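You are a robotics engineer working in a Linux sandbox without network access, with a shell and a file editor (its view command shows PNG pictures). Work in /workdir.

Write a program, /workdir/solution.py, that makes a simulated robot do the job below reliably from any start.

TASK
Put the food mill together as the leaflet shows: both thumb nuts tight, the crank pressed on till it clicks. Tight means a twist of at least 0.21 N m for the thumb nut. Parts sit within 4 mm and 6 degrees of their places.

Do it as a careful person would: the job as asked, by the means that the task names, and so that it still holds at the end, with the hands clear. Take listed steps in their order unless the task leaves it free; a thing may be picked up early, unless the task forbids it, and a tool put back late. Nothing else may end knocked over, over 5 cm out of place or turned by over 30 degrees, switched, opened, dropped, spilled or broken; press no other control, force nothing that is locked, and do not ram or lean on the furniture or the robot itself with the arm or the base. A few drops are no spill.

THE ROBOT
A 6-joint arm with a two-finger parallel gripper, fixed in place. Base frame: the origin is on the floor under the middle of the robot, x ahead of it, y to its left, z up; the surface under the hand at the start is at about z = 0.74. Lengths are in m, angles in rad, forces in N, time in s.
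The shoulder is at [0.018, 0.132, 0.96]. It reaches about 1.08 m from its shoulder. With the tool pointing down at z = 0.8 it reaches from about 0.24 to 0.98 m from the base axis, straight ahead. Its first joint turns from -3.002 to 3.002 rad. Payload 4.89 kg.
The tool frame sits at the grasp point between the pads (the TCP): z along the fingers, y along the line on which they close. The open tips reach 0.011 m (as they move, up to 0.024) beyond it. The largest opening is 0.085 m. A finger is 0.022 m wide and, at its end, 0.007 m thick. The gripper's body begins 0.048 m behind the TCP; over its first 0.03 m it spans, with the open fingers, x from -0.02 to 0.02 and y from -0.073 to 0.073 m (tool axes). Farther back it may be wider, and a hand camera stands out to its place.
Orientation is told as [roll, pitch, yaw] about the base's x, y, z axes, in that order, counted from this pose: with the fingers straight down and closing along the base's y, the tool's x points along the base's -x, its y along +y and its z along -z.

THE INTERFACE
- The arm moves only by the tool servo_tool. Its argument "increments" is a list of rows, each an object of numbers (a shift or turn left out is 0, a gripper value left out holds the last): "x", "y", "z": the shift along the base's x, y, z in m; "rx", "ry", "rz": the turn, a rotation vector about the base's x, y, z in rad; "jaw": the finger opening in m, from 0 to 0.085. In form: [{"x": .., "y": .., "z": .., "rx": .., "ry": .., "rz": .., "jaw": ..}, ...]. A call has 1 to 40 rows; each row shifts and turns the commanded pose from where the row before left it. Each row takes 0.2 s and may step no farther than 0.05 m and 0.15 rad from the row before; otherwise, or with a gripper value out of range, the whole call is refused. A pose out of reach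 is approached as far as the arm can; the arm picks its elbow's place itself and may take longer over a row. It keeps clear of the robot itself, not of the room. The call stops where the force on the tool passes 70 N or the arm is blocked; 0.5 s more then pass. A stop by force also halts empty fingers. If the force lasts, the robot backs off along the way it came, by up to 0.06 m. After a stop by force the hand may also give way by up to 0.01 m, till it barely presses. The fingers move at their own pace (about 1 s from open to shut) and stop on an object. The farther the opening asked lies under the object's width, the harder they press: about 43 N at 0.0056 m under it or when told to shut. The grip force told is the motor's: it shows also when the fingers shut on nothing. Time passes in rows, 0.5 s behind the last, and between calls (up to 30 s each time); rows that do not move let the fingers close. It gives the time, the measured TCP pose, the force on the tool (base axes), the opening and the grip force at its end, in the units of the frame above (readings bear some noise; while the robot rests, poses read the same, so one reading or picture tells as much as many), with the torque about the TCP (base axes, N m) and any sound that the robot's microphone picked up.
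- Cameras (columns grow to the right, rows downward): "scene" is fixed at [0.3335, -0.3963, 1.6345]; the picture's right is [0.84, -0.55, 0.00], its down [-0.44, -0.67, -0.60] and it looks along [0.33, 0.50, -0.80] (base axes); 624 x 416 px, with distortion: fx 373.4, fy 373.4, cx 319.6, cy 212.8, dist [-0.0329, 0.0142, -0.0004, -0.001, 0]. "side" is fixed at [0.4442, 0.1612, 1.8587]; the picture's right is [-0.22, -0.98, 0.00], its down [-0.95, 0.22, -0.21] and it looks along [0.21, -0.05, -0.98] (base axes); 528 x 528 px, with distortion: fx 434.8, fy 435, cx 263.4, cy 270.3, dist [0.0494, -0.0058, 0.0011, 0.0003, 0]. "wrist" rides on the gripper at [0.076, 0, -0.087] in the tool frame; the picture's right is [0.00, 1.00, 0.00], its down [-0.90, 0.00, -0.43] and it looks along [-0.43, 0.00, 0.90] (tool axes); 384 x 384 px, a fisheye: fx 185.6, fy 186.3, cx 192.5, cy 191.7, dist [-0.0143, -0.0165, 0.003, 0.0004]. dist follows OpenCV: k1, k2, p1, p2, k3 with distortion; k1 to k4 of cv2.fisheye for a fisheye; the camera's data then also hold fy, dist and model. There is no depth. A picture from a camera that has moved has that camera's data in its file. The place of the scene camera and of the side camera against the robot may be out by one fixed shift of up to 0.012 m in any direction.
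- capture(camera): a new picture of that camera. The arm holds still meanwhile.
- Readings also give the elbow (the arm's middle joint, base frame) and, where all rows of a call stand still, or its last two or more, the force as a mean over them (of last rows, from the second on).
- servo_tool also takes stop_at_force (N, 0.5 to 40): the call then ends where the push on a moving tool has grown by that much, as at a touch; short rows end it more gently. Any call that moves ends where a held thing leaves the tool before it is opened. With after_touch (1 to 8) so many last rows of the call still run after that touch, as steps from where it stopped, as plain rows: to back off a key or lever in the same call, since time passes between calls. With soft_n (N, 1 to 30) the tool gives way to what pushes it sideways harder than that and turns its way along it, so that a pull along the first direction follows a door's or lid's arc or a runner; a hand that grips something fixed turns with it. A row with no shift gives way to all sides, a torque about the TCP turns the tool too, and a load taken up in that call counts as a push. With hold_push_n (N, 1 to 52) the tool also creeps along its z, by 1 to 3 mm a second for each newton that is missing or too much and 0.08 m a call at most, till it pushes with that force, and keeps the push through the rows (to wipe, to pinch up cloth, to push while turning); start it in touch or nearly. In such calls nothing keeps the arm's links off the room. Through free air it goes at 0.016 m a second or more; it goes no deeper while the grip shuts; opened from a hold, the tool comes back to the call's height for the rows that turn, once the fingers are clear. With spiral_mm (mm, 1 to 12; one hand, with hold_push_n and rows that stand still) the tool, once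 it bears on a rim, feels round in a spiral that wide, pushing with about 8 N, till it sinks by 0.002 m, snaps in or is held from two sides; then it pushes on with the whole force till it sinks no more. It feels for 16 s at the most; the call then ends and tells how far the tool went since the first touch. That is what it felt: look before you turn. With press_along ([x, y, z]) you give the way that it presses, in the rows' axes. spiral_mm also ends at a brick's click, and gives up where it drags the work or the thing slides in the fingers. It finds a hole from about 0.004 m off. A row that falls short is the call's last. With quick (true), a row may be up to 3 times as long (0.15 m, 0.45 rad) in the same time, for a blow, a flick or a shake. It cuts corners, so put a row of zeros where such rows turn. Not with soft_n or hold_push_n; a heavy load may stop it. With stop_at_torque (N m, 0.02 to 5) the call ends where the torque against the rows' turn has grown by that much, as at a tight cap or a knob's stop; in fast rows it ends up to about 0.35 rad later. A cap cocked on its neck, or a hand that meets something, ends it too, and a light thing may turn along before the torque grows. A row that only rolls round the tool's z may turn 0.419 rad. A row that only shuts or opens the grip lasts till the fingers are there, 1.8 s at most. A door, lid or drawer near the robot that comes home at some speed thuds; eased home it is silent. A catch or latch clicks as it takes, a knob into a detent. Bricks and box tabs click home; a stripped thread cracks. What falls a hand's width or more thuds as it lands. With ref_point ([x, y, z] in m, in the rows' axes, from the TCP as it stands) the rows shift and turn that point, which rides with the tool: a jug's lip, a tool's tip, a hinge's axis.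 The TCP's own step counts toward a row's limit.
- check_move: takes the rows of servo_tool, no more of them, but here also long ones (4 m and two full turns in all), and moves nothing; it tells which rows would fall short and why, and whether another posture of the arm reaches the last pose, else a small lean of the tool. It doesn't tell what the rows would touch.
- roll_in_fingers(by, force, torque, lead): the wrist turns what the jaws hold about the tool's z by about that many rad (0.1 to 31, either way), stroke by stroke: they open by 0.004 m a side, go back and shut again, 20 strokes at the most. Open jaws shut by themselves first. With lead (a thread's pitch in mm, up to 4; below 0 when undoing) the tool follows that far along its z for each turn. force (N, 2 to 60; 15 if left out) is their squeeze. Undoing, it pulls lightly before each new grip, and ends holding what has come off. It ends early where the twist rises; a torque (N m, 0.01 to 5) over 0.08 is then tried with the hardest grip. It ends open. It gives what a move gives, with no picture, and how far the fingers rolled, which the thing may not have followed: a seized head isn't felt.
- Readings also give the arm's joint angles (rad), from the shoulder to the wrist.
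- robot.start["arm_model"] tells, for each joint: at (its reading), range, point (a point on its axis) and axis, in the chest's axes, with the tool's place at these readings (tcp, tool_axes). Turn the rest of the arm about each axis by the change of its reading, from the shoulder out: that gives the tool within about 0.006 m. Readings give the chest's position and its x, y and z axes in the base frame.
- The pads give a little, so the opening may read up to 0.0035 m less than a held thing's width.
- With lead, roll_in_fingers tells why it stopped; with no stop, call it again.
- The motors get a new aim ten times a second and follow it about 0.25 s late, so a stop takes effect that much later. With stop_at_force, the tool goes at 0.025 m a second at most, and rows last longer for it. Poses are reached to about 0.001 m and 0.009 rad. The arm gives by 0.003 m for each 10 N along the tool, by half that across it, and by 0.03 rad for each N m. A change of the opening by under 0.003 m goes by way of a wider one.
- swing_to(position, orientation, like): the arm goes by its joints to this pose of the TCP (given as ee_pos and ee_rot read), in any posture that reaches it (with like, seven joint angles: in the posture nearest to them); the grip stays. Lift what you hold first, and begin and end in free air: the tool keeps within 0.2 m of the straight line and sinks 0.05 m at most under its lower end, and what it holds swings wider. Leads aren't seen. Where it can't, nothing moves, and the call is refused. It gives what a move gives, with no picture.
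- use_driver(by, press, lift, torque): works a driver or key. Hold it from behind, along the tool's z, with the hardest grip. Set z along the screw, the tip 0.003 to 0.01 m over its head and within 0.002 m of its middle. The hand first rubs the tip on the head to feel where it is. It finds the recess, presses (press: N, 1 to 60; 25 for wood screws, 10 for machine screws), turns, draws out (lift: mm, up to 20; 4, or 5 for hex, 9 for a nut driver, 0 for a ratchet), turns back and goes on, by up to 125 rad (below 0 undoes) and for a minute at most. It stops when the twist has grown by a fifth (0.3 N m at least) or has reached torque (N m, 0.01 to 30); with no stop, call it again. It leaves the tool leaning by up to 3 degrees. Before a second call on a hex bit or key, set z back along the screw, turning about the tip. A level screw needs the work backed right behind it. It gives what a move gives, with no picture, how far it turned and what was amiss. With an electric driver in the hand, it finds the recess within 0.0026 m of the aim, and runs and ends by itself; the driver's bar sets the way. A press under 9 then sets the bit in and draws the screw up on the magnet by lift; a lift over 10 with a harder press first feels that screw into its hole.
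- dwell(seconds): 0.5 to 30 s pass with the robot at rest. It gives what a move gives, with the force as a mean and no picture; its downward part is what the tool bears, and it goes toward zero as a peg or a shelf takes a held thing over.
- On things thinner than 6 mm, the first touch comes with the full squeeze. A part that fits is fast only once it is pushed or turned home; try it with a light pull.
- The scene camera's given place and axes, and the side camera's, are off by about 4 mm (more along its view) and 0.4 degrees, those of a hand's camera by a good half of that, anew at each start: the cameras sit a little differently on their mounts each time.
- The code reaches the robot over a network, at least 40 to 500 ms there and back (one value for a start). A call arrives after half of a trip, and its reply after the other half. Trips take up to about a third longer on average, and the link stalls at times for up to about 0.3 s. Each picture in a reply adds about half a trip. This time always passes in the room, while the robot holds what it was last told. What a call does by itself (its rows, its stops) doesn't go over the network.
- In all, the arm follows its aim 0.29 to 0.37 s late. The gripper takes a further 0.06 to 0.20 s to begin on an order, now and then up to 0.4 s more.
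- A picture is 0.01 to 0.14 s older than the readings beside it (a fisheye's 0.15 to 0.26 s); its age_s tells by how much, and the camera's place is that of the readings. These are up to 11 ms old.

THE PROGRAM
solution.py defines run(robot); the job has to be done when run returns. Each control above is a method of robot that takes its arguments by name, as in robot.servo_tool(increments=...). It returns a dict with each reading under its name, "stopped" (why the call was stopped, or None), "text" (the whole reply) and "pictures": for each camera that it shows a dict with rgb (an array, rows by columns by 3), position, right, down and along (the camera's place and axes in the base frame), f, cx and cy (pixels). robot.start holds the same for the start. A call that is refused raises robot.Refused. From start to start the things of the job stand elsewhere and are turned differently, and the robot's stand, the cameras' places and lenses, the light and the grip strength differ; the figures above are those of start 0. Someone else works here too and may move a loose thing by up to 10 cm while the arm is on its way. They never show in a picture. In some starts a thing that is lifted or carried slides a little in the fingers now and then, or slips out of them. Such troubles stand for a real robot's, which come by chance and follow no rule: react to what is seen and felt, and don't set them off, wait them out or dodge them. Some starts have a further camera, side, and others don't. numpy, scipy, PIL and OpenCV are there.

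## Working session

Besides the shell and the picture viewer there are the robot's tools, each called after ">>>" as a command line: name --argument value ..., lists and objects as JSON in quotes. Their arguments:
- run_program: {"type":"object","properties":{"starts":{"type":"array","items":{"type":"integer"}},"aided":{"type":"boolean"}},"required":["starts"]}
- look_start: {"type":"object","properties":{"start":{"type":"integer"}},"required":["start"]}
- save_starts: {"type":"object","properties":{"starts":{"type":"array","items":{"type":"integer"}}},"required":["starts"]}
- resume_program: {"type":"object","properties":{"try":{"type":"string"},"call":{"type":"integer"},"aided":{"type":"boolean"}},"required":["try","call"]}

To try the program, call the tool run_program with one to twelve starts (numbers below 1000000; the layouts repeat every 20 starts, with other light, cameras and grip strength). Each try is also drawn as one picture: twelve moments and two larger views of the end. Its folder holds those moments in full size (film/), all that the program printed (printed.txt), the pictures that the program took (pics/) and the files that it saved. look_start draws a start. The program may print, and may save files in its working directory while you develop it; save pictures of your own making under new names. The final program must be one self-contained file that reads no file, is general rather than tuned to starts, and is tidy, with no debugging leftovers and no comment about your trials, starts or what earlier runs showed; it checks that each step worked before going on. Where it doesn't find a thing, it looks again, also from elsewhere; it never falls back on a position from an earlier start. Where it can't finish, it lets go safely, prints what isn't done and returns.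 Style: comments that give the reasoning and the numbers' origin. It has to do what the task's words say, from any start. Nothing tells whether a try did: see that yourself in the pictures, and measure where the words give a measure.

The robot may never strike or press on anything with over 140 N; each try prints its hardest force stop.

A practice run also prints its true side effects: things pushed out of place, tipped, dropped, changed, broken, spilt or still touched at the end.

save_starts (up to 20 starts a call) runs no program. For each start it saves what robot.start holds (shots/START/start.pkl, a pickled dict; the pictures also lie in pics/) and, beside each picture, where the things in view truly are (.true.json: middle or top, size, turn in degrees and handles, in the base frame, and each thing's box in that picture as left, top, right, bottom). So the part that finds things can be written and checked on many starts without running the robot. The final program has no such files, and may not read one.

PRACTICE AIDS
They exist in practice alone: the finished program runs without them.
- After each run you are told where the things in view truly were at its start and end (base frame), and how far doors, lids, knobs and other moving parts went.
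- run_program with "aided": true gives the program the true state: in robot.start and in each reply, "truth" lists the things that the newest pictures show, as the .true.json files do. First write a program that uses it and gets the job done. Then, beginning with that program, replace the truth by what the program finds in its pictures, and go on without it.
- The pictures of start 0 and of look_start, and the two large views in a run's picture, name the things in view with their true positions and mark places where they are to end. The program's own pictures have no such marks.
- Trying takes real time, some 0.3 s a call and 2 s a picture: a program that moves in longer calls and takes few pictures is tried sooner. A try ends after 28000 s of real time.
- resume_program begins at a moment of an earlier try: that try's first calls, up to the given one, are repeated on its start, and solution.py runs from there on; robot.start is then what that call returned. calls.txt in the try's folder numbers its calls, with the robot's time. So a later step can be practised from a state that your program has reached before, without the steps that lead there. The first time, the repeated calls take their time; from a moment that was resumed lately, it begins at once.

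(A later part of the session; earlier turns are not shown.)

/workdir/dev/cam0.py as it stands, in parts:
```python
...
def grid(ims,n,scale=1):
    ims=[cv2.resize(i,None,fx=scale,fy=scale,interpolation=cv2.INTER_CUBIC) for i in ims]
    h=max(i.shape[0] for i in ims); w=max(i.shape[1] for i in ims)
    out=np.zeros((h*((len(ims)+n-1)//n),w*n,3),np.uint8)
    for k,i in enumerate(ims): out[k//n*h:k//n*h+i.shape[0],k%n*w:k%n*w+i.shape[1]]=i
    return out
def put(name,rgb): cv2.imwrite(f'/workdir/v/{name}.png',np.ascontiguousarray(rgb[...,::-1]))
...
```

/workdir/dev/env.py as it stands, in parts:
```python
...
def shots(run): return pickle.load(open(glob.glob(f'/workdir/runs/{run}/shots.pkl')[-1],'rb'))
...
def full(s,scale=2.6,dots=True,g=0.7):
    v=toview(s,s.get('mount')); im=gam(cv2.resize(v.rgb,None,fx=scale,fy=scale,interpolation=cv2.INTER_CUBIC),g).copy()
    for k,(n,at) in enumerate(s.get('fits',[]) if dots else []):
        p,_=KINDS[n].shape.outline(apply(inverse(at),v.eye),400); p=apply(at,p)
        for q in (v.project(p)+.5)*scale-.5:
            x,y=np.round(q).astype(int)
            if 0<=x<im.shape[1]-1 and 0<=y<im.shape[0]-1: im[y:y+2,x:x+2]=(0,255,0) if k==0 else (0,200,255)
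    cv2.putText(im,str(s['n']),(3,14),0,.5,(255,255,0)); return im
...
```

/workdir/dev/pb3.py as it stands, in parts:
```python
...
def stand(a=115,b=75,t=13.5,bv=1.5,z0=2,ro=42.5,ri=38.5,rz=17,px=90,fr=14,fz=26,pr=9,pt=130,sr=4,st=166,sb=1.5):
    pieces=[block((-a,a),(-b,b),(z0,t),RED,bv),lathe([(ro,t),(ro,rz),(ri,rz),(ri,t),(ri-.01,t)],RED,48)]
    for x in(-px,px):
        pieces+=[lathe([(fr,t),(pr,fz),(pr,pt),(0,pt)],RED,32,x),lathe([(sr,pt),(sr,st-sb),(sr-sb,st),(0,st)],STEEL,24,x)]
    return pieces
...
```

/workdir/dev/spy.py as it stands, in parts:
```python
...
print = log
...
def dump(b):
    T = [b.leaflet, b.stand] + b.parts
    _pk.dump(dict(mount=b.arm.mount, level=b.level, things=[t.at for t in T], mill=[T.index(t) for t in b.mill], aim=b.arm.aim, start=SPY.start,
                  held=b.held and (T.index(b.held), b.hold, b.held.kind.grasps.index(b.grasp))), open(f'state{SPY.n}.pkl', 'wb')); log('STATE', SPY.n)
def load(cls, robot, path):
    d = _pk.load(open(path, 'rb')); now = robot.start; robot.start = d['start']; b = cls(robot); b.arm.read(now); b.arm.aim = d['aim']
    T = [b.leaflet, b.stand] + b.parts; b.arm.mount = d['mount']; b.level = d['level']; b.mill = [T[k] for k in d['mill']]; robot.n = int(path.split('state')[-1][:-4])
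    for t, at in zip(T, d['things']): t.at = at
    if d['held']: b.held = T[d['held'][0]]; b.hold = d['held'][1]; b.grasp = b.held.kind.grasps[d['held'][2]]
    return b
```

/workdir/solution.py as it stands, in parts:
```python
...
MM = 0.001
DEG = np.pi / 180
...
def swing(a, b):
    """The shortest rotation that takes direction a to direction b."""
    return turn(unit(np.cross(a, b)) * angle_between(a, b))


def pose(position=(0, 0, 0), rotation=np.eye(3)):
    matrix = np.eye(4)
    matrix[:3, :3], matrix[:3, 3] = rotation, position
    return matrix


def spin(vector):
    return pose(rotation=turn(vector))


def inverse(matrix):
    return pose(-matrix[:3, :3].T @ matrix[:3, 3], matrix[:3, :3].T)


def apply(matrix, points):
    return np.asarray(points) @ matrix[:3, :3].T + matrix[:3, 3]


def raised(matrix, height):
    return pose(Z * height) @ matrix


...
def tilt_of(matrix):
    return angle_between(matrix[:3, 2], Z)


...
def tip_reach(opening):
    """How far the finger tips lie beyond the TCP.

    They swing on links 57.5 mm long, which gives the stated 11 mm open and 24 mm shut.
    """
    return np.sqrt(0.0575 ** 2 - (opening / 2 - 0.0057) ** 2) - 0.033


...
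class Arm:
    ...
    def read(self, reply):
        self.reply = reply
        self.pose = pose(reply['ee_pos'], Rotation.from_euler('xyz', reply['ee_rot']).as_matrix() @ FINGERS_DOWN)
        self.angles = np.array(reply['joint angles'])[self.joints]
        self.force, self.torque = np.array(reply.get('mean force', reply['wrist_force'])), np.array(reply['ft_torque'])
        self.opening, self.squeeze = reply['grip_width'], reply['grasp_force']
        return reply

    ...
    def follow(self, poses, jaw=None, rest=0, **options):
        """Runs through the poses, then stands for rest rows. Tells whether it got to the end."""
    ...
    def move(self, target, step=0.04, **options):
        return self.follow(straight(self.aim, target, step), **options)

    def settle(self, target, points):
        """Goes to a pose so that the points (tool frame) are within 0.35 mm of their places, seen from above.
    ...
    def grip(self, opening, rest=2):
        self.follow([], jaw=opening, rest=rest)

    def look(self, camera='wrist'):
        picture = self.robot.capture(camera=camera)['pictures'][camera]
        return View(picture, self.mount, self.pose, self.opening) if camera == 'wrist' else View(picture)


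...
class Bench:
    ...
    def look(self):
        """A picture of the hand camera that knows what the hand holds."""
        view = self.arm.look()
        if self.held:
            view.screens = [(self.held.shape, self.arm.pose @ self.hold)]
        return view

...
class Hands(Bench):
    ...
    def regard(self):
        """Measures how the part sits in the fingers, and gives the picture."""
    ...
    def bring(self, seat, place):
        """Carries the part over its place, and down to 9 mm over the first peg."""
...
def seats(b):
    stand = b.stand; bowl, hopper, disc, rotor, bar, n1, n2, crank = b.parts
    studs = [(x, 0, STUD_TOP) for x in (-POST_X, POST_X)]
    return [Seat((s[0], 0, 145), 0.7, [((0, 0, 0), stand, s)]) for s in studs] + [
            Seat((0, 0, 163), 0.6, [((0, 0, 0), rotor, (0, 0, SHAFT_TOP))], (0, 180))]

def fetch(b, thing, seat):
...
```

View /workdir/v/a.png

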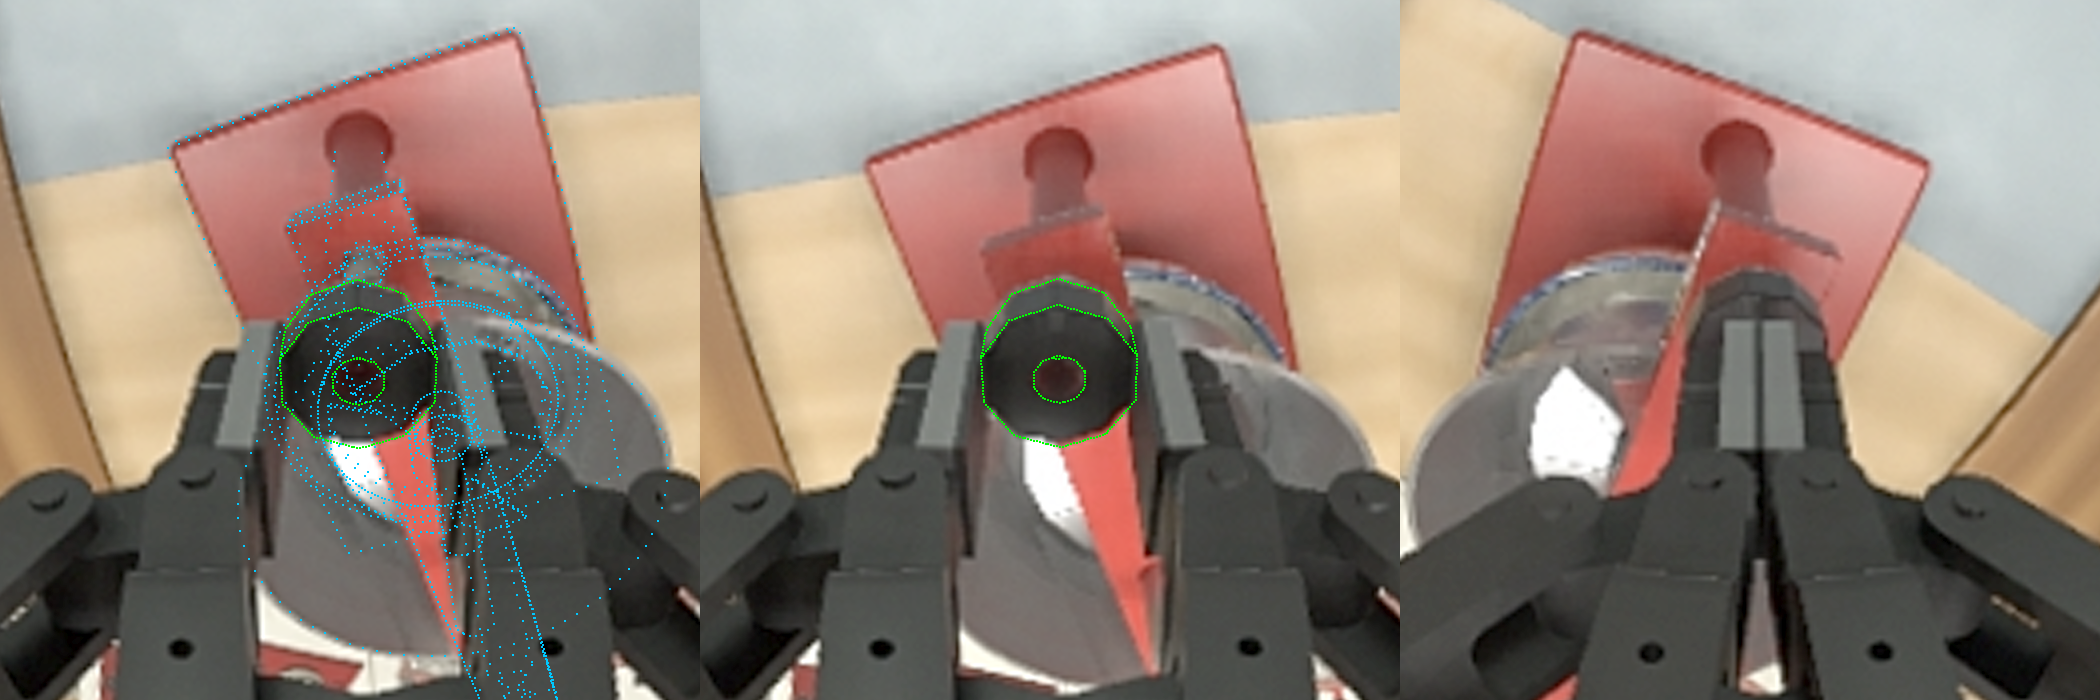

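```bash
cd /workdir; sed -i '/^def run/,$d' dev/e9.py; cp dev/e9.py dev/common.py
cat > dev/e9.py <<'E'
def run(robot):
    b = load(Hands, robot, '/workdir/runs/014_start7/state233.pkl'); arm = b.arm
    thing, seat = b.parts[5], seats(b)[0]
    rel = lambda: (1e3 * (inverse(b.stand.at) @ arm.pose @ b.hold)[:3, 3]).round(1)
    arm.follow([], rest=3, hold_push_n=5, spiral_mm=3); arm.aim = arm.pose; print(rel())
    b.regard(); print(rel())
    arm.move(raised(arm.aim, -0.02), 0.001, stop_at_force=3); arm.follow([], rest=3); print(rel())
    arm.grip(0.036)
    z = rel()[2] * MM
    arm.settle(pose(apply(b.stand.at, (-0.09, 0, z + 0.002 + 0.0075 + tip_reach(0.027))), swing(arm.pose[:3, 2], -Z) @ arm.pose[:3, :3]), np.array([Z * 0.02]))
    b.look(); dump(b)
    for k in range(5):
        r = robot.roll_in_fingers(by=6.28, force=15, torque=0.3, lead=1.25); arm.read(r); arm.aim = arm.pose; print(rel())
        arm.follow([], rest=2); c = robot.capture(camera='wrist'); print([t for t in c['truth'] if 'nut' in t['name']]); dump(b)
        if r['stopped']: break
E
cd dev; cat ../src/*.py common.py e9.py spy.py > ../solution.py
```

```text
(no output)
```

>>> resume_program --try "014_start7" --call 233 --aided true

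```text
start 7: the program ran to its end; ended at 599 s after 25 calls; force stops 0; side effects: none; picture: runs/015_start7/film.png
truly, at the start (base frame, m): mill stand middle [0.676, 0.151, 0.823], turned 11.0 degrees; pulp bowl middle [0.448, 0.382, 0.774], turned -106.0 degrees; mill hopper middle [0.717, 0.497, 0.782], turned 5.0 degrees; sieve disc middle [0.431, -0.008, 0.755], turned 174.0 degrees; mill rotor middle [0.561, -0.144, 0.799], turned 40.0 degrees; bridge bar middle [0.75, -0.16, 0.769], turned -90.0 degrees; thumb nut middle [0.581, -0.257, 0.758], turned 90.0 degrees; thumb nut middle [0.487, -0.315, 0.748], turned -29.0 degrees; mill crank middle [0.872, -0.132, 0.77], turned -161.0 degrees; bowl board middle [0.624, 0.451, 0.745], turned -90.0 degrees
truly, at the end (base frame, m): mill stand middle [0.676, 0.151, 0.823], turned 11.0 degrees; pulp bowl middle [0.677, 0.149, 0.78], turned -134.0 degrees; mill hopper middle [0.677, 0.151, 0.842], turned 11.0 degrees; sieve disc middle [0.676, 0.151, 0.823], turned -173.0 degrees; mill rotor middle [0.676, 0.151, 0.868], turned 71.0 degrees; bridge bar middle [0.675, 0.151, 0.88], turned 11.0 degrees; thumb nut middle [0.581, -0.257, 0.758], turned 90.0 degrees; thumb nut middle [0.588, 0.134, 0.895], turned 16.0 degrees; mill crank middle [0.872, -0.132, 0.77], turned -161.0 degrees; food mill leaflet middle [0.92, 0.145, 0.873], turned -90.0 degrees; mill parts board middle [0.625, -0.16, 0.754], turned -90.0 degrees; bowl board middle [0.624, 0.451, 0.745], turned -90.0 degrees
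```

```bash
cd /workdir; cat runs/015_start7/log.txt | cut -c1-520; tail -3 runs/014_start7/calls.txt | cut -c1-200
```

```text
#234 servo {'hold_push_n': 5, 'spiral_mm': 3, 'n': 3, 'd': [0.0, 0.0, 0.0]} 438.4 [0.5905, 0.1339, 0.9259] F [0.4, 0.5, -0.3] [0.58, -0.29, 3.36] T [0.0, 0.0, 0.0] w 0.0262 18.3 the tool went since the first touch: [0.0022, 0.0004, -0.0133] | stopped in row 3: it sank and bears again, or is held from two sides; the commanded pose is now the measured one
[-88.2   0.2 152.1]
#235 captu {'camera': 'wrist'} 
  hold [-0.5 -0.  -0.1] [ 0.  -1.4 -0.3] agree 0.65
[-87.7  -0.  152.2]
#236 servo {'stop_at_force': 3, 'n': 21, 'd': [0.0, 0.0, -20.0]} 440.0 [0.5905, 0.1339, 0.9259] F [0.2, -0.1, -0.1]  T [0.02, -0.05, 0.01] w 0.0262 18.9 stopped in row 4: the force on the tool changed by as much as was asked; the commanded pose now lies on the row's line, as far along as the tool got
#237 servo {'n': 3, 'd': [0.0, 0.0, 0.0]} 441.3 [0.5905, 0.1339, 0.9259] F [-0.7, -0.4, 0.5] [0.13, -0.16, 0.27] T [-0.01, -0.01, 0.0] w 0.0262 18.9 
[-87.7   0.  152.2]
#238 servo {'n': 2, 'd': [0.0, 0.0, 0.0], 'jaw': 0.036} 442.6 [0.5905, 0.1338, 0.9259] F [0.6, -0.2, -0.5] [0.0, 0.16, 0.05] T [0.0, 0.01, 0.0] w 0.0365 0.1 
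#239 servo {'n': 1, 'd': [-2.5, -0.1, -0.4]} 443.5 [0.5885, 0.1346, 0.9249] F [0.0, -0.2, -0.2]  T [-0.03, 0.01, -0.01] w 0.0365 0.1 
#240 servo {'n': 1, 'd': [-0.4, -0.6, 0.5]} 444.4 [0.5887, 0.1344, 0.926] F [0.0, 0.3, -0.4]  T [-0.01, 0.04, 0.0] w 0.0365 0.1 
#241 servo {'n': 1, 'd': [-0.5, -0.5, -0.4]} 445.3 [0.5884, 0.1328, 0.9259] F [0.4, 0.3, 0.5]  T [-0.03, 0.02, -0.04] w 0.0365 0.1 
#242 servo {'n': 1, 'd': [-0.3, 0.8, -0.3]} 446.3 [0.5877, 0.1337, 0.925] F [0.3, 0.5, 0.0]  T [-0.02, 0.01, 0.02] w 0.0365 0.0 
#243 captu {'camera': 'wrist'} 
STATE 243
#244 roll_ {'by': 6.28, 'force': 15, 'torque': 0.3, 'lead': 1.25} 475.6 [0.5885, 0.1342, 0.924] F [-0.7, 0.0, -0.5] [0.24, 0.06, 0.0] T [-0.04, 0.01, -0.02] w 0.0403 0.1 fingers rolled: 6.283 | strokes: 4
[-87.6   0.1 150.3]
#245 servo {'n': 2, 'd': [0.0, 0.0, 0.0]} 476.8 [0.5885, 0.1342, 0.924] F [0.4, -0.3, -0.7] [-0.13, -0.04, -0.07] T [0.02, 0.02, -0.01] w 0.0403 0.0 
#246 captu {'camera': 'wrist'} 
[{'name': 'thumb nut', 'centre': [0.581, -0.257, 0.758], 'size': [0.028, 0.028, 0.017], 'yaw': 90.0, 'tilt': 0, 'foot_top_z': [0.75, 0.767]}, {'name': 'thumb nut', 'centre': [0.588, 0.134, 0.9], 'size': [0.028, 0.028, 0.017], 'yaw': 15.0, 'tilt': 0, 'foot_top_z': [0.891, 0.908]}]
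STATE 246
#247 roll_ {'by': 6.28, 'force': 15, 'torque': 0.3, 'lead': 1.25} 506.2 [0.5879, 0.134, 0.9229] F [-0.2, -0.3, 0.0] [0.03, 0.09, -0.17] T [0.01, -0.01, 0.01] w 0.0403 0.1 fingers rolled: 6.283 | strokes: 4
[-88.    0.1 149.2]
#248 servo {'n': 2, 'd': [0.0, 0.0, 0.0]} 507.3 [0.5879, 0.134, 0.9229] F [-0.1, 0.4, 0.5] [-0.08, -0.1, 0.1] T [-0.03, 0.01, -0.02] w 0.0403 0.1 
#249 captu {'camera': 'wrist'} 
[{'name': 'thumb nut', 'centre': [0.581, -0.257, 0.758], 'size': [0.028, 0.028, 0.017], 'yaw': 90.0, 'tilt': 0, 'foot_top_z': [0.75, 0.767]}, {'name': 'thumb nut', 'centre': [0.588, 0.134, 0.898], 'size': [0.028, 0.028, 0.017], 'yaw': 15.0, 'tilt': 0, 'foot_top_z': [0.89, 0.907]}]
STATE 249
#250 roll_ {'by': 6.28, 'force': 15, 'torque': 0.3, 'lead': 1.25} 536.6 [0.5873, 0.1338, 0.9217] F [-0.3, -0.3, 0.1] [-0.16, 0.32, -0.21] T [-0.01, 0.02, -0.01] w 0.0403 0.0 fingers rolled: 6.283 | strokes: 4
[-88.6   0.6 148. ]
#251 servo {'n': 2, 'd': [0.0, 0.0, 0.0]} 537.8 [0.5873, 0.1338, 0.9217] F [-0.9, 0.3, 0.5] [0.01, 0.12, 0.09] T [0.02, -0.01, 0.04] w 0.0403 0.0 
#252 captu {'camera': 'wrist'} 
[{'name': 'thumb nut', 'centre': [0.581, -0.257, 0.758], 'size': [0.028, 0.028, 0.017], 'yaw': 90.0, 'tilt': 0, 'foot_top_z': [0.75, 0.767]}, {'name': 'thumb nut', 'centre': [0.588, 0.134, 0.897], 'size': [0.028, 0.028, 0.017], 'yaw': 15.0, 'tilt': 0, 'foot_top_z': [0.889, 0.906]}]
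STATE 252
#253 roll_ {'by': 6.28, 'force': 15, 'torque': 0.3, 'lead': 1.25} 567.1 [0.588, 0.1337, 0.9206] F [-0.6, 0.6, -0.6] [-0.03, -0.24, 0.01] T [0.01, 0.01, -0.01] w 0.0393 0.1 fingers rolled: 6.283 | strokes: 4
[-88.    0.8 146.9]
#254 servo {'n': 2, 'd': [0.0, 0.0, 0.0]} 568.3 [0.588, 0.1337, 0.9206] F [0.2, 0.1, -0.3] [-0.2, -0.18, -0.07] T [0.0, 0.02, 0.0] w 0.0393 0.2 
#255 captu {'camera': 'wrist'} 
[{'name': 'thumb nut', 'centre': [0.581, -0.257, 0.758], 'size': [0.028, 0.028, 0.017], 'yaw': 90.0, 'tilt': 0, 'foot_top_z': [0.75, 0.767]}, {'name': 'thumb nut', 'centre': [0.588, 0.134, 0.896], 'size': [0.028, 0.028, 0.017], 'yaw': 16.0, 'tilt': 0, 'foot_top_z': [0.887, 0.904]}]
STATE 255
#256 roll_ {'by': 6.28, 'force': 15, 'torque': 0.3, 'lead': 1.25} 597.7 [0.5868, 0.1336, 0.9198] F [-0.4, 0.6, 0.6] [-0.09, 0.16, 0.04] T [0.02, 0.01, 0.02] w 0.0405 0.0 fingers rolled: 6.283 | strokes: 4
[-89.    1.2 146.2]
#257 servo {'n': 2, 'd': [0.0, 0.0, 0.0]} 598.8 [0.5868, 0.1336, 0.9199] F [0.2, -1.7, 0.2] [-0.12, -0.06, -0.3] T [-0.01, -0.03, 0.04] w 0.0405 0.1 
#258 captu {'camera': 'wrist'} 
[{'name': 'thumb nut', 'centre': [0.581, -0.257, 0.758], 'size': [0.028, 0.028, 0.017], 'yaw': 90.0, 'tilt': 0, 'foot_top_z': [0.75, 0.767]}, {'name': 'thumb nut', 'centre': [0.588, 0.134, 0.895], 'size': [0.028, 0.028, 0.017], 'yaw': 16.0, 'tilt': 0, 'foot_top_z': [0.886, 0.903]}]
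STATE 258
cpu 0.24667429500000004
243 464.6 s roll_in_fingers
244 465.7 s servo_tool
245 465.8 s capture
```

```bash
cd /workdir; cat > dev/e9.py <<'E'
def run(robot):
    b = load(Hands, robot, '/workdir/runs/015_start7/state258.pkl'); arm = b.arm
    for k in range(3):
        r = robot.roll_in_fingers(by=9, force=15, torque=0.3, lead=1.25); arm.read(r); arm.aim = arm.pose; print({k: v for k, v in r.items() if k not in ('text', 'truth')})
        arm.follow([], rest=2); c = robot.capture(camera='wrist'); print([t for t in c['truth'] if 'nut' in t['name']][1:]); dump(b)
    arm.grip(0)
    for k in range(12):
        arm.move(arm.aim @ spin(Z * 0.02), rest=2)
    c = robot.capture(camera='wrist'); print([t for t in c['truth'] if 'nut' in t['name']][1:])
    arm.grip(0.04); dump(b)
E
python3 - <<'E'
p='/workdir/dev/spy.py'; s=open(p).read()
s=s.replace("robot.start = d['start']; b = cls(robot)","robot.start = d['start']; b = cls(robot); b.table = pose((*d['things'][0][:2, 3], 0), d['things'][0][:3, :3])")
open(p,'w').write(s)
E
cd dev; cat ../src/*.py common.py e9.py spy.py > ../solution.py
```

```text
(no output)
```

>>> resume_program --try "015_start7" --call 258 --aided true

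```text
start 7: the program ran to its end; ended at 685 s after 24 calls; force stops 0; side effects: none; picture: runs/016_start7/film.png
truly, at the start (base frame, m): mill stand middle [0.676, 0.151, 0.823], turned 11.0 degrees; pulp bowl middle [0.448, 0.382, 0.774], turned -106.0 degrees; mill hopper middle [0.717, 0.497, 0.782], turned 5.0 degrees; sieve disc middle [0.431, -0.008, 0.755], turned 174.0 degrees; mill rotor middle [0.561, -0.144, 0.799], turned 40.0 degrees; bridge bar middle [0.75, -0.16, 0.769], turned -90.0 degrees; thumb nut middle [0.581, -0.257, 0.758], turned 90.0 degrees; thumb nut middle [0.487, -0.315, 0.748], turned -29.0 degrees; mill crank middle [0.872, -0.132, 0.77], turned -161.0 degrees; bowl board middle [0.624, 0.451, 0.745], turned -90.0 degrees
truly, at the end (base frame, m): mill stand middle [0.676, 0.151, 0.823], turned 11.0 degrees; pulp bowl middle [0.677, 0.149, 0.78], turned -134.0 degrees; mill hopper middle [0.677, 0.151, 0.842], turned 11.0 degrees; sieve disc middle [0.676, 0.151, 0.823], turned -173.0 degrees; mill rotor middle [0.676, 0.151, 0.868], turned 71.0 degrees; bridge bar middle [0.675, 0.151, 0.88], turned 11.0 degrees; thumb nut middle [0.581, -0.257, 0.758], turned 90.0 degrees; thumb nut middle [0.588, 0.134, 0.893], turned -21.0 degrees; mill crank middle [0.872, -0.132, 0.77], turned -161.0 degrees; food mill leaflet middle [0.92, 0.145, 0.873], turned -90.0 degrees; mill parts board middle [0.625, -0.16, 0.754], turned -90.0 degrees; bowl board middle [0.624, 0.451, 0.745], turned -90.0 degrees
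```

```bash
cd /workdir; cat runs/016_start7/log.txt | cut -c1-720
```

```text
#259 roll_ {'by': 9, 'force': 15, 'torque': 0.3, 'lead': 1.25} 637.0 [0.588, 0.1333, 0.9196] F [0.1, 0.4, -0.5] [-0.04, -0.14, 0.13] T [0.0, 0.02, 0.02] w 0.039 0.1 fingers rolled: 6.702 | strokes: 5 | stopped: the twist at the wrist rose to the torque asked for
{'stopped': 'the twist at the wrist rose to the torque asked for', 'time_s': 637.0, 'ee_pos': [0.588, 0.1333, 0.9196], 'ee_rot': [0.051, -0.014, 0.164], 'wrist_force': [0.1, 0.4, -0.5], 'mean force': [-0.04, -0.14, 0.13], 'ft_torque': [0.0, 0.02, 0.02], 'grip_width': 0.039, 'grasp_force': 0.1, 'joint angles': [-0.026, 0.225, 0.0, 1.922, 2.15, 1.518, -0.19], 'elbow': [0.1549, 0.0047, 1.3751], 'chest position': [-0.0001, -0.0, 0.96], 'chest axes': [[1.0, 0.0, 0.0], [0.0, 1.0, 0.0], [0.0, 0.0, 1.0]], 'fingers rolled': 6.702, 'strokes': 5, 'pictures': {}}
#260 servo {'n': 2, 'd': [0.0, 0.0, 0.0]} 638.2 [0.588, 0.1333, 0.9196] F [1.2, 0.9, -0.1] [-0.06, 0.08, -0.06] T [0.01, 0.03, 0.01] w 0.039 0.0 
#261 captu {'camera': 'wrist'} 
[{'name': 'thumb nut', 'centre': [0.588, 0.134, 0.893], 'size': [0.028, 0.028, 0.017], 'yaw': -13.0, 'tilt': 0, 'foot_top_z': [0.885, 0.902]}]
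STATE 261
#262 roll_ {'by': 9, 'force': 15, 'torque': 0.3, 'lead': 1.25} 650.5 [0.588, 0.1334, 0.9198] F [-0.7, 0.6, -0.1] [-0.04, 0.12, 0.13] T [0.02, -0.01, -0.02] w 0.0404 0.1 fingers rolled: 0.0 | strokes: 2 | stopped: the twist at the wrist rose to the torque asked for
{'stopped': 'the twist at the wrist rose to the torque asked for', 'time_s': 650.5, 'ee_pos': [0.588, 0.1334, 0.9198], 'ee_rot': [0.047, -0.01, 0.1], 'wrist_force': [-0.7, 0.6, -0.1], 'mean force': [-0.04, 0.12, 0.13], 'ft_torque': [0.02, -0.01, -0.02], 'grip_width': 0.0404, 'grasp_force': 0.1, 'joint angles': [-0.023, 0.225, 0.0, 1.922, 2.152, 1.524, -0.122], 'elbow': [0.1549, 0.0047, 1.3751], 'chest position': [-0.0001, -0.0, 0.96], 'chest axes': [[1.0, 0.0, 0.0], [0.0, 1.0, 0.0], [0.0, 0.0, 1.0]], 'fingers rolled': 0.0, 'strokes': 2, 'pictures': {}}
#263 servo {'n': 2, 'd': [0.0, 0.0, 0.0]} 651.9 [0.588, 0.1334, 0.9198] F [0.1, -0.1, 0.2] [0.0, 0.14, 0.13] T [0.0, 0.02, -0.02] w 0.0404 0.1 
#264 captu {'camera': 'wrist'} 
[{'name': 'thumb nut', 'centre': [0.588, 0.134, 0.893], 'size': [0.028, 0.028, 0.017], 'yaw': -17.0, 'tilt': 0, 'foot_top_z': [0.885, 0.902]}]
STATE 264
#265 roll_ {'by': 9, 'force': 15, 'torque': 0.3, 'lead': 1.25} 664.2 [0.5879, 0.1335, 0.92] F [0.4, -0.1, 0.0] [0.03, 0.0, 0.04] T [0.0, 0.01, -0.02] w 0.0391 0.2 fingers rolled: 0.0 | strokes: 2 | stopped: the twist at the wrist rose to the torque asked for
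{'stopped': 'the twist at the wrist rose to the torque asked for', 'time_s': 664.2, 'ee_pos': [0.5879, 0.1335, 0.92], 'ee_rot': [0.04, -0.009, 0.057], 'wrist_force': [0.4, -0.1, 0.0], 'mean force': [0.03, 0.0, 0.04], 'ft_torque': [0.0, 0.01, -0.02], 'grip_width': 0.0391, 'grasp_force': 0.2, 'joint angles': [-0.019, 0.225, 0.0, 1.922, 2.152, 1.531, -0.077], 'elbow': [0.1549, 0.0047, 1.3751], 'chest position': [-0.0001, -0.0, 0.96], 'chest axes': [[1.0, 0.0, 0.0], [0.0, 1.0, 0.0], [0.0, 0.0, 1.0]], 'fingers rolled': 0.0, 'strokes': 2, 'pictures': {}}
#266 servo {'n': 2, 'd': [0.0, 0.0, 0.0]} 665.3 [0.5879, 0.1335, 0.92] F [0.0, 0.6, -0.5] [-0.05, 0.14, 0.01] T [-0.01, -0.02, 0.02] w 0.0391 0.0 
#267 captu {'camera': 'wrist'} 
[{'name': 'thumb nut', 'centre': [0.588, 0.134, 0.893], 'size': [0.028, 0.028, 0.017], 'yaw': -18.0, 'tilt': 0, 'foot_top_z': [0.885, 0.902]}]
STATE 267
#268 servo {'n': 2, 'd': [0.0, 0.0, 0.0], 'jaw': 0.0} 667.0 [0.5879, 0.1335, 0.92] F [0.3, 1.0, 0.3] [0.1, 0.05, 0.08] T [0.06, -0.03, 0.01] w 0.0259 24.2 
#269 servo {'n': 3, 'd': [0.0, 0.0, 0.0]} 668.3 [0.5879, 0.1336, 0.92] F [0.1, -0.6, 1.6] [-0.02, -0.03, 0.29] T [0.09, -0.06, 0.3] w 0.0259 24.5 
#270 servo {'n': 3, 'd': [0.0, 0.0, 0.0]} 669.7 [0.588, 0.1336, 0.92] F [-4.2, -2.5, 2.3] [-2.32, -2.34, 2.6] T [0.08, -0.06, 0.27] w 0.0264 24.7 
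#271 servo {'n': 3, 'd': [0.0, 0.0, 0.0]} 671.0 [0.5882, 0.1336, 0.9199] F [-2.1, -2.4, 0.3] [-1.91, -2.52, 0.35] T [-0.24, 0.16, 0.3] w 0.0264 25.4 
#272 servo {'n': 3, 'd': [0.0, 0.0, 0.0]} 672.3 [0.5884, 0.1336, 0.9199] F [-1.5, -2.3, -0.1] [-2.13, -2.8, 0.42] T [-0.2, 0.11, 0.32] w 0.0264 25.3 
#273 servo {'n': 3, 'd': [0.0, 0.0, 0.0]} 673.6 [0.5887, 0.1336, 0.9199] F [-2.9, -2.4, -0.4] [-1.93, -2.87, 0.41] T [-0.11, 0.03, 0.41] w 0.0267 24.3 
#274 servo {'n': 3, 'd': [0.0, 0.0, 0.0]} 674.9 [0.5888, 0.1337, 0.9199] F [0.3, -5.1, 0.0] [-0.35, -4.6, 0.06] T [-0.16, 0.03, 0.34] w 0.0267 25.1 
#275 servo {'n': 3, 'd': [0.0, 0.0, 0.0]} 676.2 [0.5889, 0.1336, 0.9199] F [1.2, 0.7, -0.9] [0.46, -0.57, 0.25] T [-0.11, -0.02, 0.37] w 0.0267 24.7 
#276 servo {'n': 3, 'd': [0.0, 0.0, 0.0]} 677.5 [0.5889, 0.1336, 0.9199] F [0.0, -0.2, 0.6] [-0.06, -0.53, 0.26] T [-0.04, -0.04, 0.33] w 0.0272 24.9 
#277 servo {'n': 3, 'd': [0.0, 0.0, 0.0]} 678.9 [0.5891, 0.1335, 0.9199] F [0.9, 0.2, -0.2] [0.36, 0.02, 0.5] T [-0.2, 0.06, 0.36] w 0.0272 24.8 
#278 servo {'n': 3, 'd': [0.0, 0.0, 0.0]} 680.2 [0.5888, 0.1335, 0.9199] F [2.3, 1.1, 0.5] [1.95, 2.03, -0.05] T [-0.11, -0.03, 0.31] w 0.0272 25.0 
#279 servo {'n': 3, 'd': [0.0, 0.0, 0.0]} 681.5 [0.5886, 0.1335, 0.9198] F [1.9, 2.1, 1.5] [2.11, 2.42, 0.23] T [0.13, -0.07, 0.2] w 0.0272 24.9 
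#280 servo {'n': 3, 'd': [0.0, 0.0, 0.0]} 682.8 [0.5884, 0.1334, 0.9198] F [1.2, 3.0, -0.4] [2.51, 2.44, 0.05] T [-0.01, 0.0, 0.34] w 0.0278 25.0 
#281 captu {'camera': 'wrist'} 
[{'name': 'thumb nut', 'centre': [0.588, 0.134, 0.893], 'size': [0.028, 0.028, 0.017], 'yaw': -21.0, 'tilt': 0, 'foot_top_z': [0.885, 0.902]}]
#282 servo {'n': 2, 'd': [0.0, 0.0, 0.0], 'jaw': 0.04} 684.5 [0.5876, 0.1327, 0.9199] F [0.6, -1.1, 1.1] [0.6, 0.4, -0.04] T [0.01, -0.01, -0.02] w 0.0405 0.2 
STATE 282
cpu 0.13863008300000002
```

```bash
cd /workdir; cat > dev/e9.py <<'E'
def run(robot):
    b = load(Hands, robot, '/workdir/runs/016_start7/state282.pkl'); arm = b.arm
    n = b.parts[5]; n.at = b.stand.at @ seats(b)[0].places[0]; b.held = None; b.mill.append(n)
    arm.move(raised(arm.aim, 0.04))
    thing, seat = b.parts[7], seats(b)[2]
    place = fetch(b, thing, seat)
    b.bring(seat, place); dump(b)
    rel = lambda: ((1e3 * (inverse(b.stand.at) @ arm.pose @ b.hold)[:3, 3]).round(1), round(tilt_of(arm.pose @ b.hold) / DEG, 1))
    arm.settle(raised(b.stand.at @ place, 0.019) @ inverse(b.hold), b.hold[None, :3, 3]); print(rel())
    arm.move(raised(arm.aim, -0.02), 0.001, stop_at_force=2); arm.follow([], rest=3); print(rel())
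    arm.follow([], rest=3, hold_push_n=5, spiral_mm=3); arm.aim = arm.pose; print(rel())
    b.regard(); print(rel()); dump(b)
    for k in range(14):
        arm.move(raised(arm.aim, -0.001), rest=2); print(rel())
        if arm.force[2] > 30: break
    b.regard(); print(rel()); dump(b)
E
cd dev; cat ../src/*.py common.py e9.py spy.py > ../solution.py
```

```text
(no output)
```

>>> resume_program --try "016_start7" --call 282 --aided true

```text
start 7: the program ran to its end; ended at 764 s after 50 calls; force stops 0; side effects: mill crank is still touched; picture: runs/017_start7/film.png
truly, at the start (base frame, m): mill stand middle [0.676, 0.151, 0.823], turned 11.0 degrees; pulp bowl middle [0.448, 0.382, 0.774], turned -106.0 degrees; mill hopper middle [0.717, 0.497, 0.782], turned 5.0 degrees; sieve disc middle [0.431, -0.008, 0.755], turned 174.0 degrees; mill rotor middle [0.561, -0.144, 0.799], turned 40.0 degrees; bridge bar middle [0.75, -0.16, 0.769], turned -90.0 degrees; thumb nut middle [0.581, -0.257, 0.758], turned 90.0 degrees; thumb nut middle [0.487, -0.315, 0.748], turned -29.0 degrees; mill crank middle [0.872, -0.132, 0.77], turned -161.0 degrees; bowl board middle [0.624, 0.451, 0.745], turned -90.0 degrees
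truly, at the end (base frame, m): mill stand middle [0.676, 0.151, 0.823], turned 11.0 degrees; pulp bowl middle [0.677, 0.149, 0.78], turned -134.0 degrees; mill hopper middle [0.677, 0.151, 0.842], turned 11.0 degrees; sieve disc middle [0.675, 0.151, 0.823], turned -173.0 degrees; mill rotor middle [0.676, 0.151, 0.869], turned 71.0 degrees; bridge bar middle [0.675, 0.151, 0.88], turned 11.0 degrees; thumb nut middle [0.581, -0.257, 0.758], turned 90.0 degrees; thumb nut middle [0.588, 0.134, 0.893], turned -21.0 degrees; mill crank middle [0.649, 0.144, 0.933], turned -168.0 degrees; food mill leaflet middle [0.92, 0.145, 0.873], turned -90.0 degrees; bowl board middle [0.624, 0.451, 0.745], turned -90.0 degrees; mill parts board middle [0.625, -0.16, 0.754], turned -90.0 degrees
```

```bash
cd /workdir; cat runs/017_start7/log.txt | cut -c1-320
```

```text
#283 servo {'n': 2, 'd': [0.0, 0.0, 40.0]} 685.6 [0.5884, 0.1333, 0.9585] F [-0.6, 0.1, 0.6]  T [-0.01, -0.03, -0.03] w 0.0405 0.0 
#284 servo {'n': 17, 'd': [194.4, -327.9, -98.7], 'jaw': 0.085} 689.9 [0.7793, -0.1968, 0.8597] F [0.5, 0.0, -0.1] [0.39, 0.28, -0.12] T [0.0, -0.01, 0.01] w 0.0851 0.0 
#285 captu {'camera': 'wrist'} 
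#286 servo {'n': 8, 'd': [85.8, 61.7, 76.1], 'jaw': 0.085} 692.4 [0.8698, -0.1351, 0.938] F [-0.7, 0.6, -0.1] [0.38, 0.46, 0.37] T [0.02, -0.01, -0.02] w 0.0851 0.0 
#287 captu {'camera': 'wrist'} 
#288 servo {'n': 9, 'd': [61.7, -85.8, -76.1], 'jaw': 0.085} 695.2 [0.9313, -0.2198, 0.8589] F [-0.1, 0.1, -0.4] [0.51, -0.39, -0.51] T [-0.01, -0.01, 0.02] w 0.0851 0.0 
#289 captu {'camera': 'wrist'} 
  near crank [(0.74, [0.9026, -0.1229, 0.7456], 6), (0.74, [0.9026, -0.1229, 0.7456], 6)]
#290 servo {'n': 25, 'd': [-70.6, 83.0, -41.1], 'jaw': 0.036} 700.6 [0.9314, -0.2189, 0.9395] F [-0.3, -0.5, 0.0]  T [0.01, 0.02, -0.03] w 0.0361 0.1 out of reach, approached as far as the arm can: row 2 (row 2: joint 3 at its end (1 is at the shoulder); short by 0.01 m and 0.0 rad)
SETBACK the arm stopped on its way
#291 servo {'n': 2, 'd': [0.0, 0.0, 0.0], 'jaw': 0.036} 701.7 [0.9309, -0.2188, 0.9399] F [0.5, 0.3, -0.3] [-0.31, 0.27, 0.17] T [0.0, 0.04, 0.02] w 0.0361 0.1 
#292 servo {'n': 2, 'd': [-0.3, 0.2, 50.0]} 702.6 [0.9283, -0.2181, 0.9554] F [0.0, -1.0, 0.2]  T [-0.02, 0.03, -0.01] w 0.0361 0.1 out of reach, approached as far as the arm can: row 1 (row 1: joint 3 at its end (1 is at the shoulder); short by 0.009 m and 0.0 rad)
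#293 servo {'n': 8, 'd': [5.4, -0.4, -90.3], 'jaw': 0.085} 705.0 [0.9318, -0.2194, 0.8642] F [0.2, 0.0, -0.3] [0.24, -0.21, -0.29] T [0.04, -0.03, 0.04] w 0.0855 0.2 
#294 captu {'camera': 'wrist'} 
#295 servo {'n': 9, 'd': [-61.7, 85.7, 75.8], 'jaw': 0.085} 707.7 [0.8666, -0.1315, 0.9384] F [0.4, 0.5, -0.3] [-0.09, 0.14, -0.41] T [0.01, -0.02, 0.03] w 0.0855 0.0 
#296 captu {'camera': 'wrist'} 
#297 servo {'n': 8, 'd': [-85.8, -61.7, -75.8], 'jaw': 0.085} 710.2 [0.7834, -0.1931, 0.8651] F [-0.3, 0.1, -0.2] [0.52, -0.4, -0.55] T [0.02, -0.01, 0.01] w 0.0855 0.0 
#298 captu {'camera': 'wrist'} 
  near crank [(0.73, [0.9025, -0.1229, 0.7456], 6), (0.73, [0.9025, -0.1229, 0.7456], 6)]
#299 servo {'n': 23, 'd': [72.8, 59.6, -44.8], 'jaw': 0.036} 719.0 [0.8521, -0.1335, 0.82] F [0.2, -0.2, -0.4] [0.19, 0.07, -0.31] T [0.0, 0.0, 0.01] w 0.0362 0.1 
#300 captu {'camera': 'wrist'} 
  hover [ 0.9022 -0.1231  0.745 ] 5.5 0.71
#301 servo {'stop_at_force': 4, 'n': 4, 'd': [30.5, 8.7, -45.4]} 722.5 [0.8825, -0.1255, 0.7754] F [0.2, 0.1, -0.3] [-0.13, -0.21, -0.1] T [0.0, 0.02, 0.0] w 0.0362 0.2 
#302 captu {'camera': 'wrist'} 
  hover [ 0.9018 -0.1234  0.7449] 4.9 0.61
#303 servo {'n': 2, 'd': [0.0, 0.0, 0.0], 'jaw': 0.014} 724.9 [0.8825, -0.1256, 0.7756] F [0.1, -1.0, 0.5] [-0.06, 0.13, 0.22] T [-0.01, 0.01, 0.01] w 0.0217 19.2 
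#304 servo {'n': 6, 'd': [0.0, 0.0, 35.0]} 726.8 [0.8841, -0.1256, 0.8086] F [0.2, 0.7, -1.1] [0.04, -0.59, -0.55] T [-0.01, -0.02, -0.04] w 0.0217 19.0 
#305 captu {'camera': 'wrist'} 
  hold [1.2 0.4 0.1] [-1.5  0.9 -2.7] agree 0.72
#306 servo {'n': 20, 'd': [-228.8, 274.1, 169.9]} 731.7 [0.6562, 0.1481, 0.9792] F [-0.2, 0.9, -0.6] [0.01, 0.11, -0.67] T [-0.04, 0.03, 0.01] w 0.0217 18.8 
#307 captu {'camera': 'wrist'} 
  hold [ 0.   0.  -0.3] [-0.2 -0.6 -0.5] agree 0.59
  mill [-0.7 -0.6  0. ] -0.17 agree 0.58
#308 servo {'stop_at_force': 4, 'n': 4, 'd': [-0.4, -0.3, -20.1]} 734.1 [0.6564, 0.1486, 0.9601] F [0.5, 0.8, 0.4] [0.12, 0.15, -0.58] T [-0.03, -0.01, 0.0] w 0.0217 19.2 
#309 captu {'camera': 'wrist'} 
  hold [-0.1 -0.  -0. ] [ 0.1 -0.   0.9] agree 0.63
  mill [0.2 0.1 0. ] -0.05 agree 0.52
STATE 309
#310 servo {'n': 1, 'd': [0.2, 0.1, -5.4]} 735.3 [0.6572, 0.1493, 0.9547] F [0.0, 0.1, -1.1]  T [-0.01, 0.02, -0.04] w 0.0217 18.7 
#311 servo {'n': 1, 'd': [2.7, -1.3, -0.3]} 736.2 [0.6603, 0.1481, 0.9546] F [1.0, -0.9, -0.7]  T [-0.01, 0.0, 0.01] w 0.0217 19.6 
#312 servo {'n': 1, 'd': [0.2, -0.3, -0.2]} 737.1 [0.6597, 0.147, 0.9544] F [0.2, -0.3, -1.2]  T [0.01, -0.02, -0.01] w 0.0217 18.8 
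#313 servo {'n': 1, 'd': [0.7, 0.5, -0.1]} 738.0 [0.6611, 0.1473, 0.9542] F [0.1, -0.5, -0.7]  T [0.03, -0.01, -0.03] w 0.0217 19.3 
(array([  0.5,  -0.4, 181.9]), 0.0)
#314 servo {'stop_at_force': 2, 'n': 21, 'd': [0.0, 0.0, -20.0]} 740.6 [0.6595, 0.1466, 0.9458] F [0.0, 1.4, -1.0]  T [0.05, -0.01, 0.02] w 0.0217 19.5 stopped in row 10: the force on the tool changed by as much as was asked; the commanded pose now lies on the row's line, as far along as the tool got
#315 servo {'n': 3, 'd': [0.0, 0.0, 0.0]} 742.0 [0.6595, 0.1466, 0.9459] F [-0.4, 0.0, -0.7] [-0.59, 0.56, -0.72] T [0.03, -0.04, 0.04] w 0.0217 18.7 
(array([ -1.2,  -0.7, 173.6]), 0.0)
#316 servo {'hold_push_n': 5, 'spiral_mm': 3, 'n': 3, 'd': [0.0, 0.0, 0.0]} 745.1 [0.6614, 0.1474, 0.9378] F [-1.7, 0.9, 0.7] [-3.62, 0.73, 0.82] T [0.01, -0.01, -0.01] w 0.0217 19.5 the tool went since the first touch: [0.0013, 0.0006, -0.0057] | stopped in row 3: it sank and bears again, or is held from two sides; th
(array([  0.4,  -0. , 165.3]), 0.8)
#317 captu {'camera': 'wrist'} 
  hold [ 0.1 -0.1 -0. ] [ 0.3 -0.5  0. ] agree 0.28
(array([  0.4,  -0.1, 165.2]), 0.2)
STATE 317
#318 servo {'n': 3, 'd': [0.0, 0.0, -1.0]} 746.6 [0.6614, 0.1472, 0.9377] F [-2.7, 1.9, 1.6] [-2.0, 0.95, 1.64] T [0.03, 0.03, 0.01] w 0.0217 19.1 
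(array([  0.4,  -0.3, 165.1]), 0.3)
#319 servo {'n': 3, 'd': [0.0, 0.0, -1.0]} 747.9 [0.6614, 0.147, 0.9375] F [-3.4, 1.6, 3.0] [-2.72, 1.51, 3.81] T [0.06, 0.02, 0.04] w 0.0217 19.3 
(array([  0.4,  -0.5, 165. ]), 0.3)
#320 servo {'n': 3, 'd': [0.0, 0.0, -1.0]} 749.2 [0.6611, 0.1473, 0.9365] F [-3.5, 2.5, 5.6] [-4.0, 2.02, 5.51] T [0.1, -0.02, 0.07] w 0.0217 19.0 heard: snap
(array([  0.3,  -0.1, 164. ]), 0.3)
#321 servo {'n': 3, 'd': [0.0, 0.0, -1.0]} 750.6 [0.6611, 0.1473, 0.9365] F [-2.3, 1.5, 6.7] [-2.84, 1.56, 5.99] T [0.07, -0.01, 0.0] w 0.0217 19.3 
(array([  0.3,  -0.1, 164. ]), 0.4)
#322 servo {'n': 3, 'd': [0.0, 0.0, -1.0]} 751.9 [0.6608, 0.1475, 0.9364] F [-0.8, 0.8, 7.8] [-1.27, 0.51, 8.25] T [0.07, -0.15, -0.01] w 0.0217 19.4 
(array([  0.2,   0.1, 164. ]), 0.5)
#323 servo {'n': 3, 'd': [0.0, 0.0, -1.0]} 753.2 [0.6608, 0.1478, 0.9363] F [-3.3, -0.6, 10.5] [-3.09, -0.91, 10.22] T [-0.01, -0.15, 0.0] w 0.0217 19.0 
(array([  0.2,   0.2, 163.9]), 0.4)
#324 servo {'n': 3, 'd': [0.0, 0.0, -1.0]} 754.5 [0.6608, 0.1478, 0.9363] F [-3.6, -0.8, 11.0] [-3.01, -0.8, 10.26] T [-0.01, -0.21, 0.01] w 0.0217 19.0 
(array([  0.2,   0.2, 163.9]), 0.4)
#325 servo {'n': 3, 'd': [0.0, 0.0, -1.0]} 755.8 [0.6606, 0.1476, 0.9362] F [-1.5, 0.0, 12.2] [-1.25, 0.3, 12.2] T [0.01, -0.17, 0.02] w 0.0217 18.7 
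(array([  0.1,   0.1, 163.8]), 0.7)
#326 servo {'n': 3, 'd': [0.0, 0.0, -1.0]} 757.1 [0.6607, 0.1478, 0.9362] F [-3.1, -1.9, 14.4] [-3.84, -1.29, 13.93] T [0.0, -0.16, 0.02] w 0.0217 19.5 
(array([  0.3,   0.3, 163.8]), 0.7)
#327 servo {'n': 3, 'd': [0.0, 0.0, -1.0]} 758.5 [0.6607, 0.1477, 0.9361] F [-6.9, -0.8, 17.8] [-5.86, -0.2, 18.25] T [0.04, -0.17, 0.04] w 0.0217 19.3 
(array([  0.3,   0.2, 163.8]), 0.8)
#328 servo {'n': 3, 'd': [0.0, 0.0, -1.0]} 759.8 [0.6606, 0.1475, 0.9356] F [-6.2, 0.8, 18.7] [-5.87, -0.14, 19.39] T [-0.01, -0.25, 0.01] w 0.0217 19.1 
(array([  0.3,   0. , 163.3]), 1.0)
#329 servo {'n': 3, 'd': [0.0, 0.0, -1.0]} 761.1 [0.6605, 0.1478, 0.9354] F [-4.4, -1.0, 20.3] [-4.44, -1.17, 19.99] T [0.01, -0.25, -0.02] w 0.0217 19.8 
(array([  0.3,   0.3, 163.1]), 1.1)
#330 servo {'n': 3, 'd': [0.0, 0.0, -1.0]} 762.5 [0.6608, 0.1478, 0.9349] F [-6.5, -0.6, 21.6] [-6.44, -0.26, 21.23] T [0.1, -0.25, 0.02] w 0.0217 19.6 
(array([  0.5,   0.3, 162.6]), 1.0)
#331 servo {'n': 3, 'd': [0.0, 0.0, -1.0]} 763.8 [0.6607, 0.1476, 0.9347] F [-5.5, 1.3, 21.4] [-4.51, 0.85, 22.27] T [0.15, -0.28, 0.0] w 0.0217 19.3 
(array([  0.5,   0.2, 162.5]), 1.1)
#332 captu {'camera': 'wrist'} 
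  hold [ 2.8 -0.  -1.3] [0.2 3.7 0.1] agree 0.23
(array([ -3.2,   0.3, 162.2]), 2.6)
STATE 332
cpu 8.380948362
```

```bash
cd /workdir/dev; python3 -c "
from env import *
S=shots('017_start7'); put('a',grid([full(s,1.7) for s in S if s['n'] in (302,305,309,317,332)],3))"; grep -n "rotor" -A12 ../runs/012_start7/log.txt | sed -n 14,50p | cut -c1-200
```

```text
--
190:  near rotor [(0.75, [0.5616, -0.1442, 0.7506], 13), (0.75, [0.5617, -0.1442, 0.7506], 13)]
191-#134 servo {'n': 6, 'd': [-27.6, 70.1, -8.3], 'jaw': 0.032} 281.8 [0.5819, -0.1706, 0.8907] F [1.1, 0.0, 0.2] [-0.18, -0.25, -0.26] T [0.01, 0.02, -0.02] w 0.0319 0.0 
192-#135 captu {'camera': 'wrist'} 
193-  hover [ 0.5617 -0.1443  0.7506] 12.7 0.72
194-#136 servo {'stop_at_force': 4, 'n': 4, 'd': [-7.5, 9.5, -53.6]} 285.4 [0.5718, -0.1607, 0.8352] F [0.8, -0.6, 0.0] [0.04, -0.17, -0.18] T [-0.01, 0.01, 0.0] w 0.0319 0.2 
195-#137 captu {'camera': 'wrist'} 
196-  hover [ 0.5618 -0.1444  0.7506] 12.7 0.68
197-#138 servo {'stop_at_force': 4, 'n': 3, 'd': [0.0, -0.2, 0.1]} 286.9 [0.5727, -0.1601, 0.8361] F [0.3, -0.6, -0.4] [-0.24, 0.07, 0.37] T [-0.03, 0.01, 0.0] w 0.0319 0.1 
198-#139 servo {'n': 2, 'd': [0.0, 0.0, 0.0], 'jaw': 0.002} 289.4 [0.5727, -0.1601, 0.8361] F [0.3, 0.3, -0.2] [0.06, 0.12, 0.04] T [-0.01, 0.01, 0.02] w 0.0099 20.8 
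199-#140 servo {'n': 6, 'd': [0.0, 0.0, 35.0]} 291.3 [0.5736, -0.1607, 0.8716] F [0.7, 0.3, -1.1] [0.11, 0.24, -1.33] T [-0.02, 0.03, 0.01] w 0.0099 20.9 
200-#141 captu {'camera': 'wrist'} 
201-  hold [-0.3  0.1  0.4] [-0.1  0.   0.5] agree 0.72
202-#142 servo {'n': 16, 'd': [100.9, 309.8, 143.8]} 295.4 [0.6727, 0.1523, 1.0138] F [-0.9, 0.3, -1.0] [0.33, -0.15, -1.35] T [0.06, 0.01, 0.0] w 0.0099 20.9 
--
229:PLACED rotor [ 0.6  0.2 79.4] 0.3 agree 0.72
230-STATE 160
231-#161 servo {'n': 15, 'd': [96.8, -265.0, -82.4], 'jaw': 0.085} 325.0 [0.8666, -0.1743, 0.8886] F [0.7, 0.2, 0.4] [0.19, -0.02, -0.24] T [0.02, -0.01, 0.0] w 0.0852 0.0 
232-#162 captu {'camera': 'wrist'} 
233-#163 servo {'n': 10, 'd': [-126.3, 29.1, 0.0], 'jaw': 0.085} 327.9 [0.735, -0.143, 0.8894] F [0.6, 0.4, 0.1] [0.24, 0.05, -0.48] T [0.04, 0.04, -0.02] w 0.0852 0.1 
234-#164 captu {'camera': 'wrist'} 
235-#165 servo {'n': 7, 'd': [-29.2, -126.3, 0.0], 'jaw': 0.085} 330.2 [0.7081, -0.2717, 0.8908] F [0.0, -1.0, -1.1] [-0.09, -0.41, -0.2] T [0.0, 0.0, 0.01] w 0.0852 0.0 
236-#166 captu {'camera': 'wrist'} 
237-  near bridge bar [(0.77, [0.7505, -0.1607, 0.7639], 2), (0.77, [0.7505, -0.1607, 0.7639], 2)]
238-#167 servo {'n': 9, 'd': [38.8, 110.6, -48.8], 'jaw': 0.044} 334.2 [0.7473, -0.162, 0.8378] F [0.3, 0.2, 0.4] [-0.18, -0.01, -0.31] T [0.01, 0.01, -0.02] w 0.0444 0.1 
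239-#168 captu {'camera': 'wrist'} 
240-  hover [ 0.7503 -0.1607  0.764 ] 1.5 0.86
241-#169 servo {'stop_at_force': 4, 'n': 4, 'd': [1.5, -0.1, -55.0]} 337.7 [0.7494, -0.1609, 0.7843] F [0.2, 0.4, 0.6] [0.03, 0.06, 0.01] T [0.01, 0.0, 0.01] w 0.0444 0.1 
```

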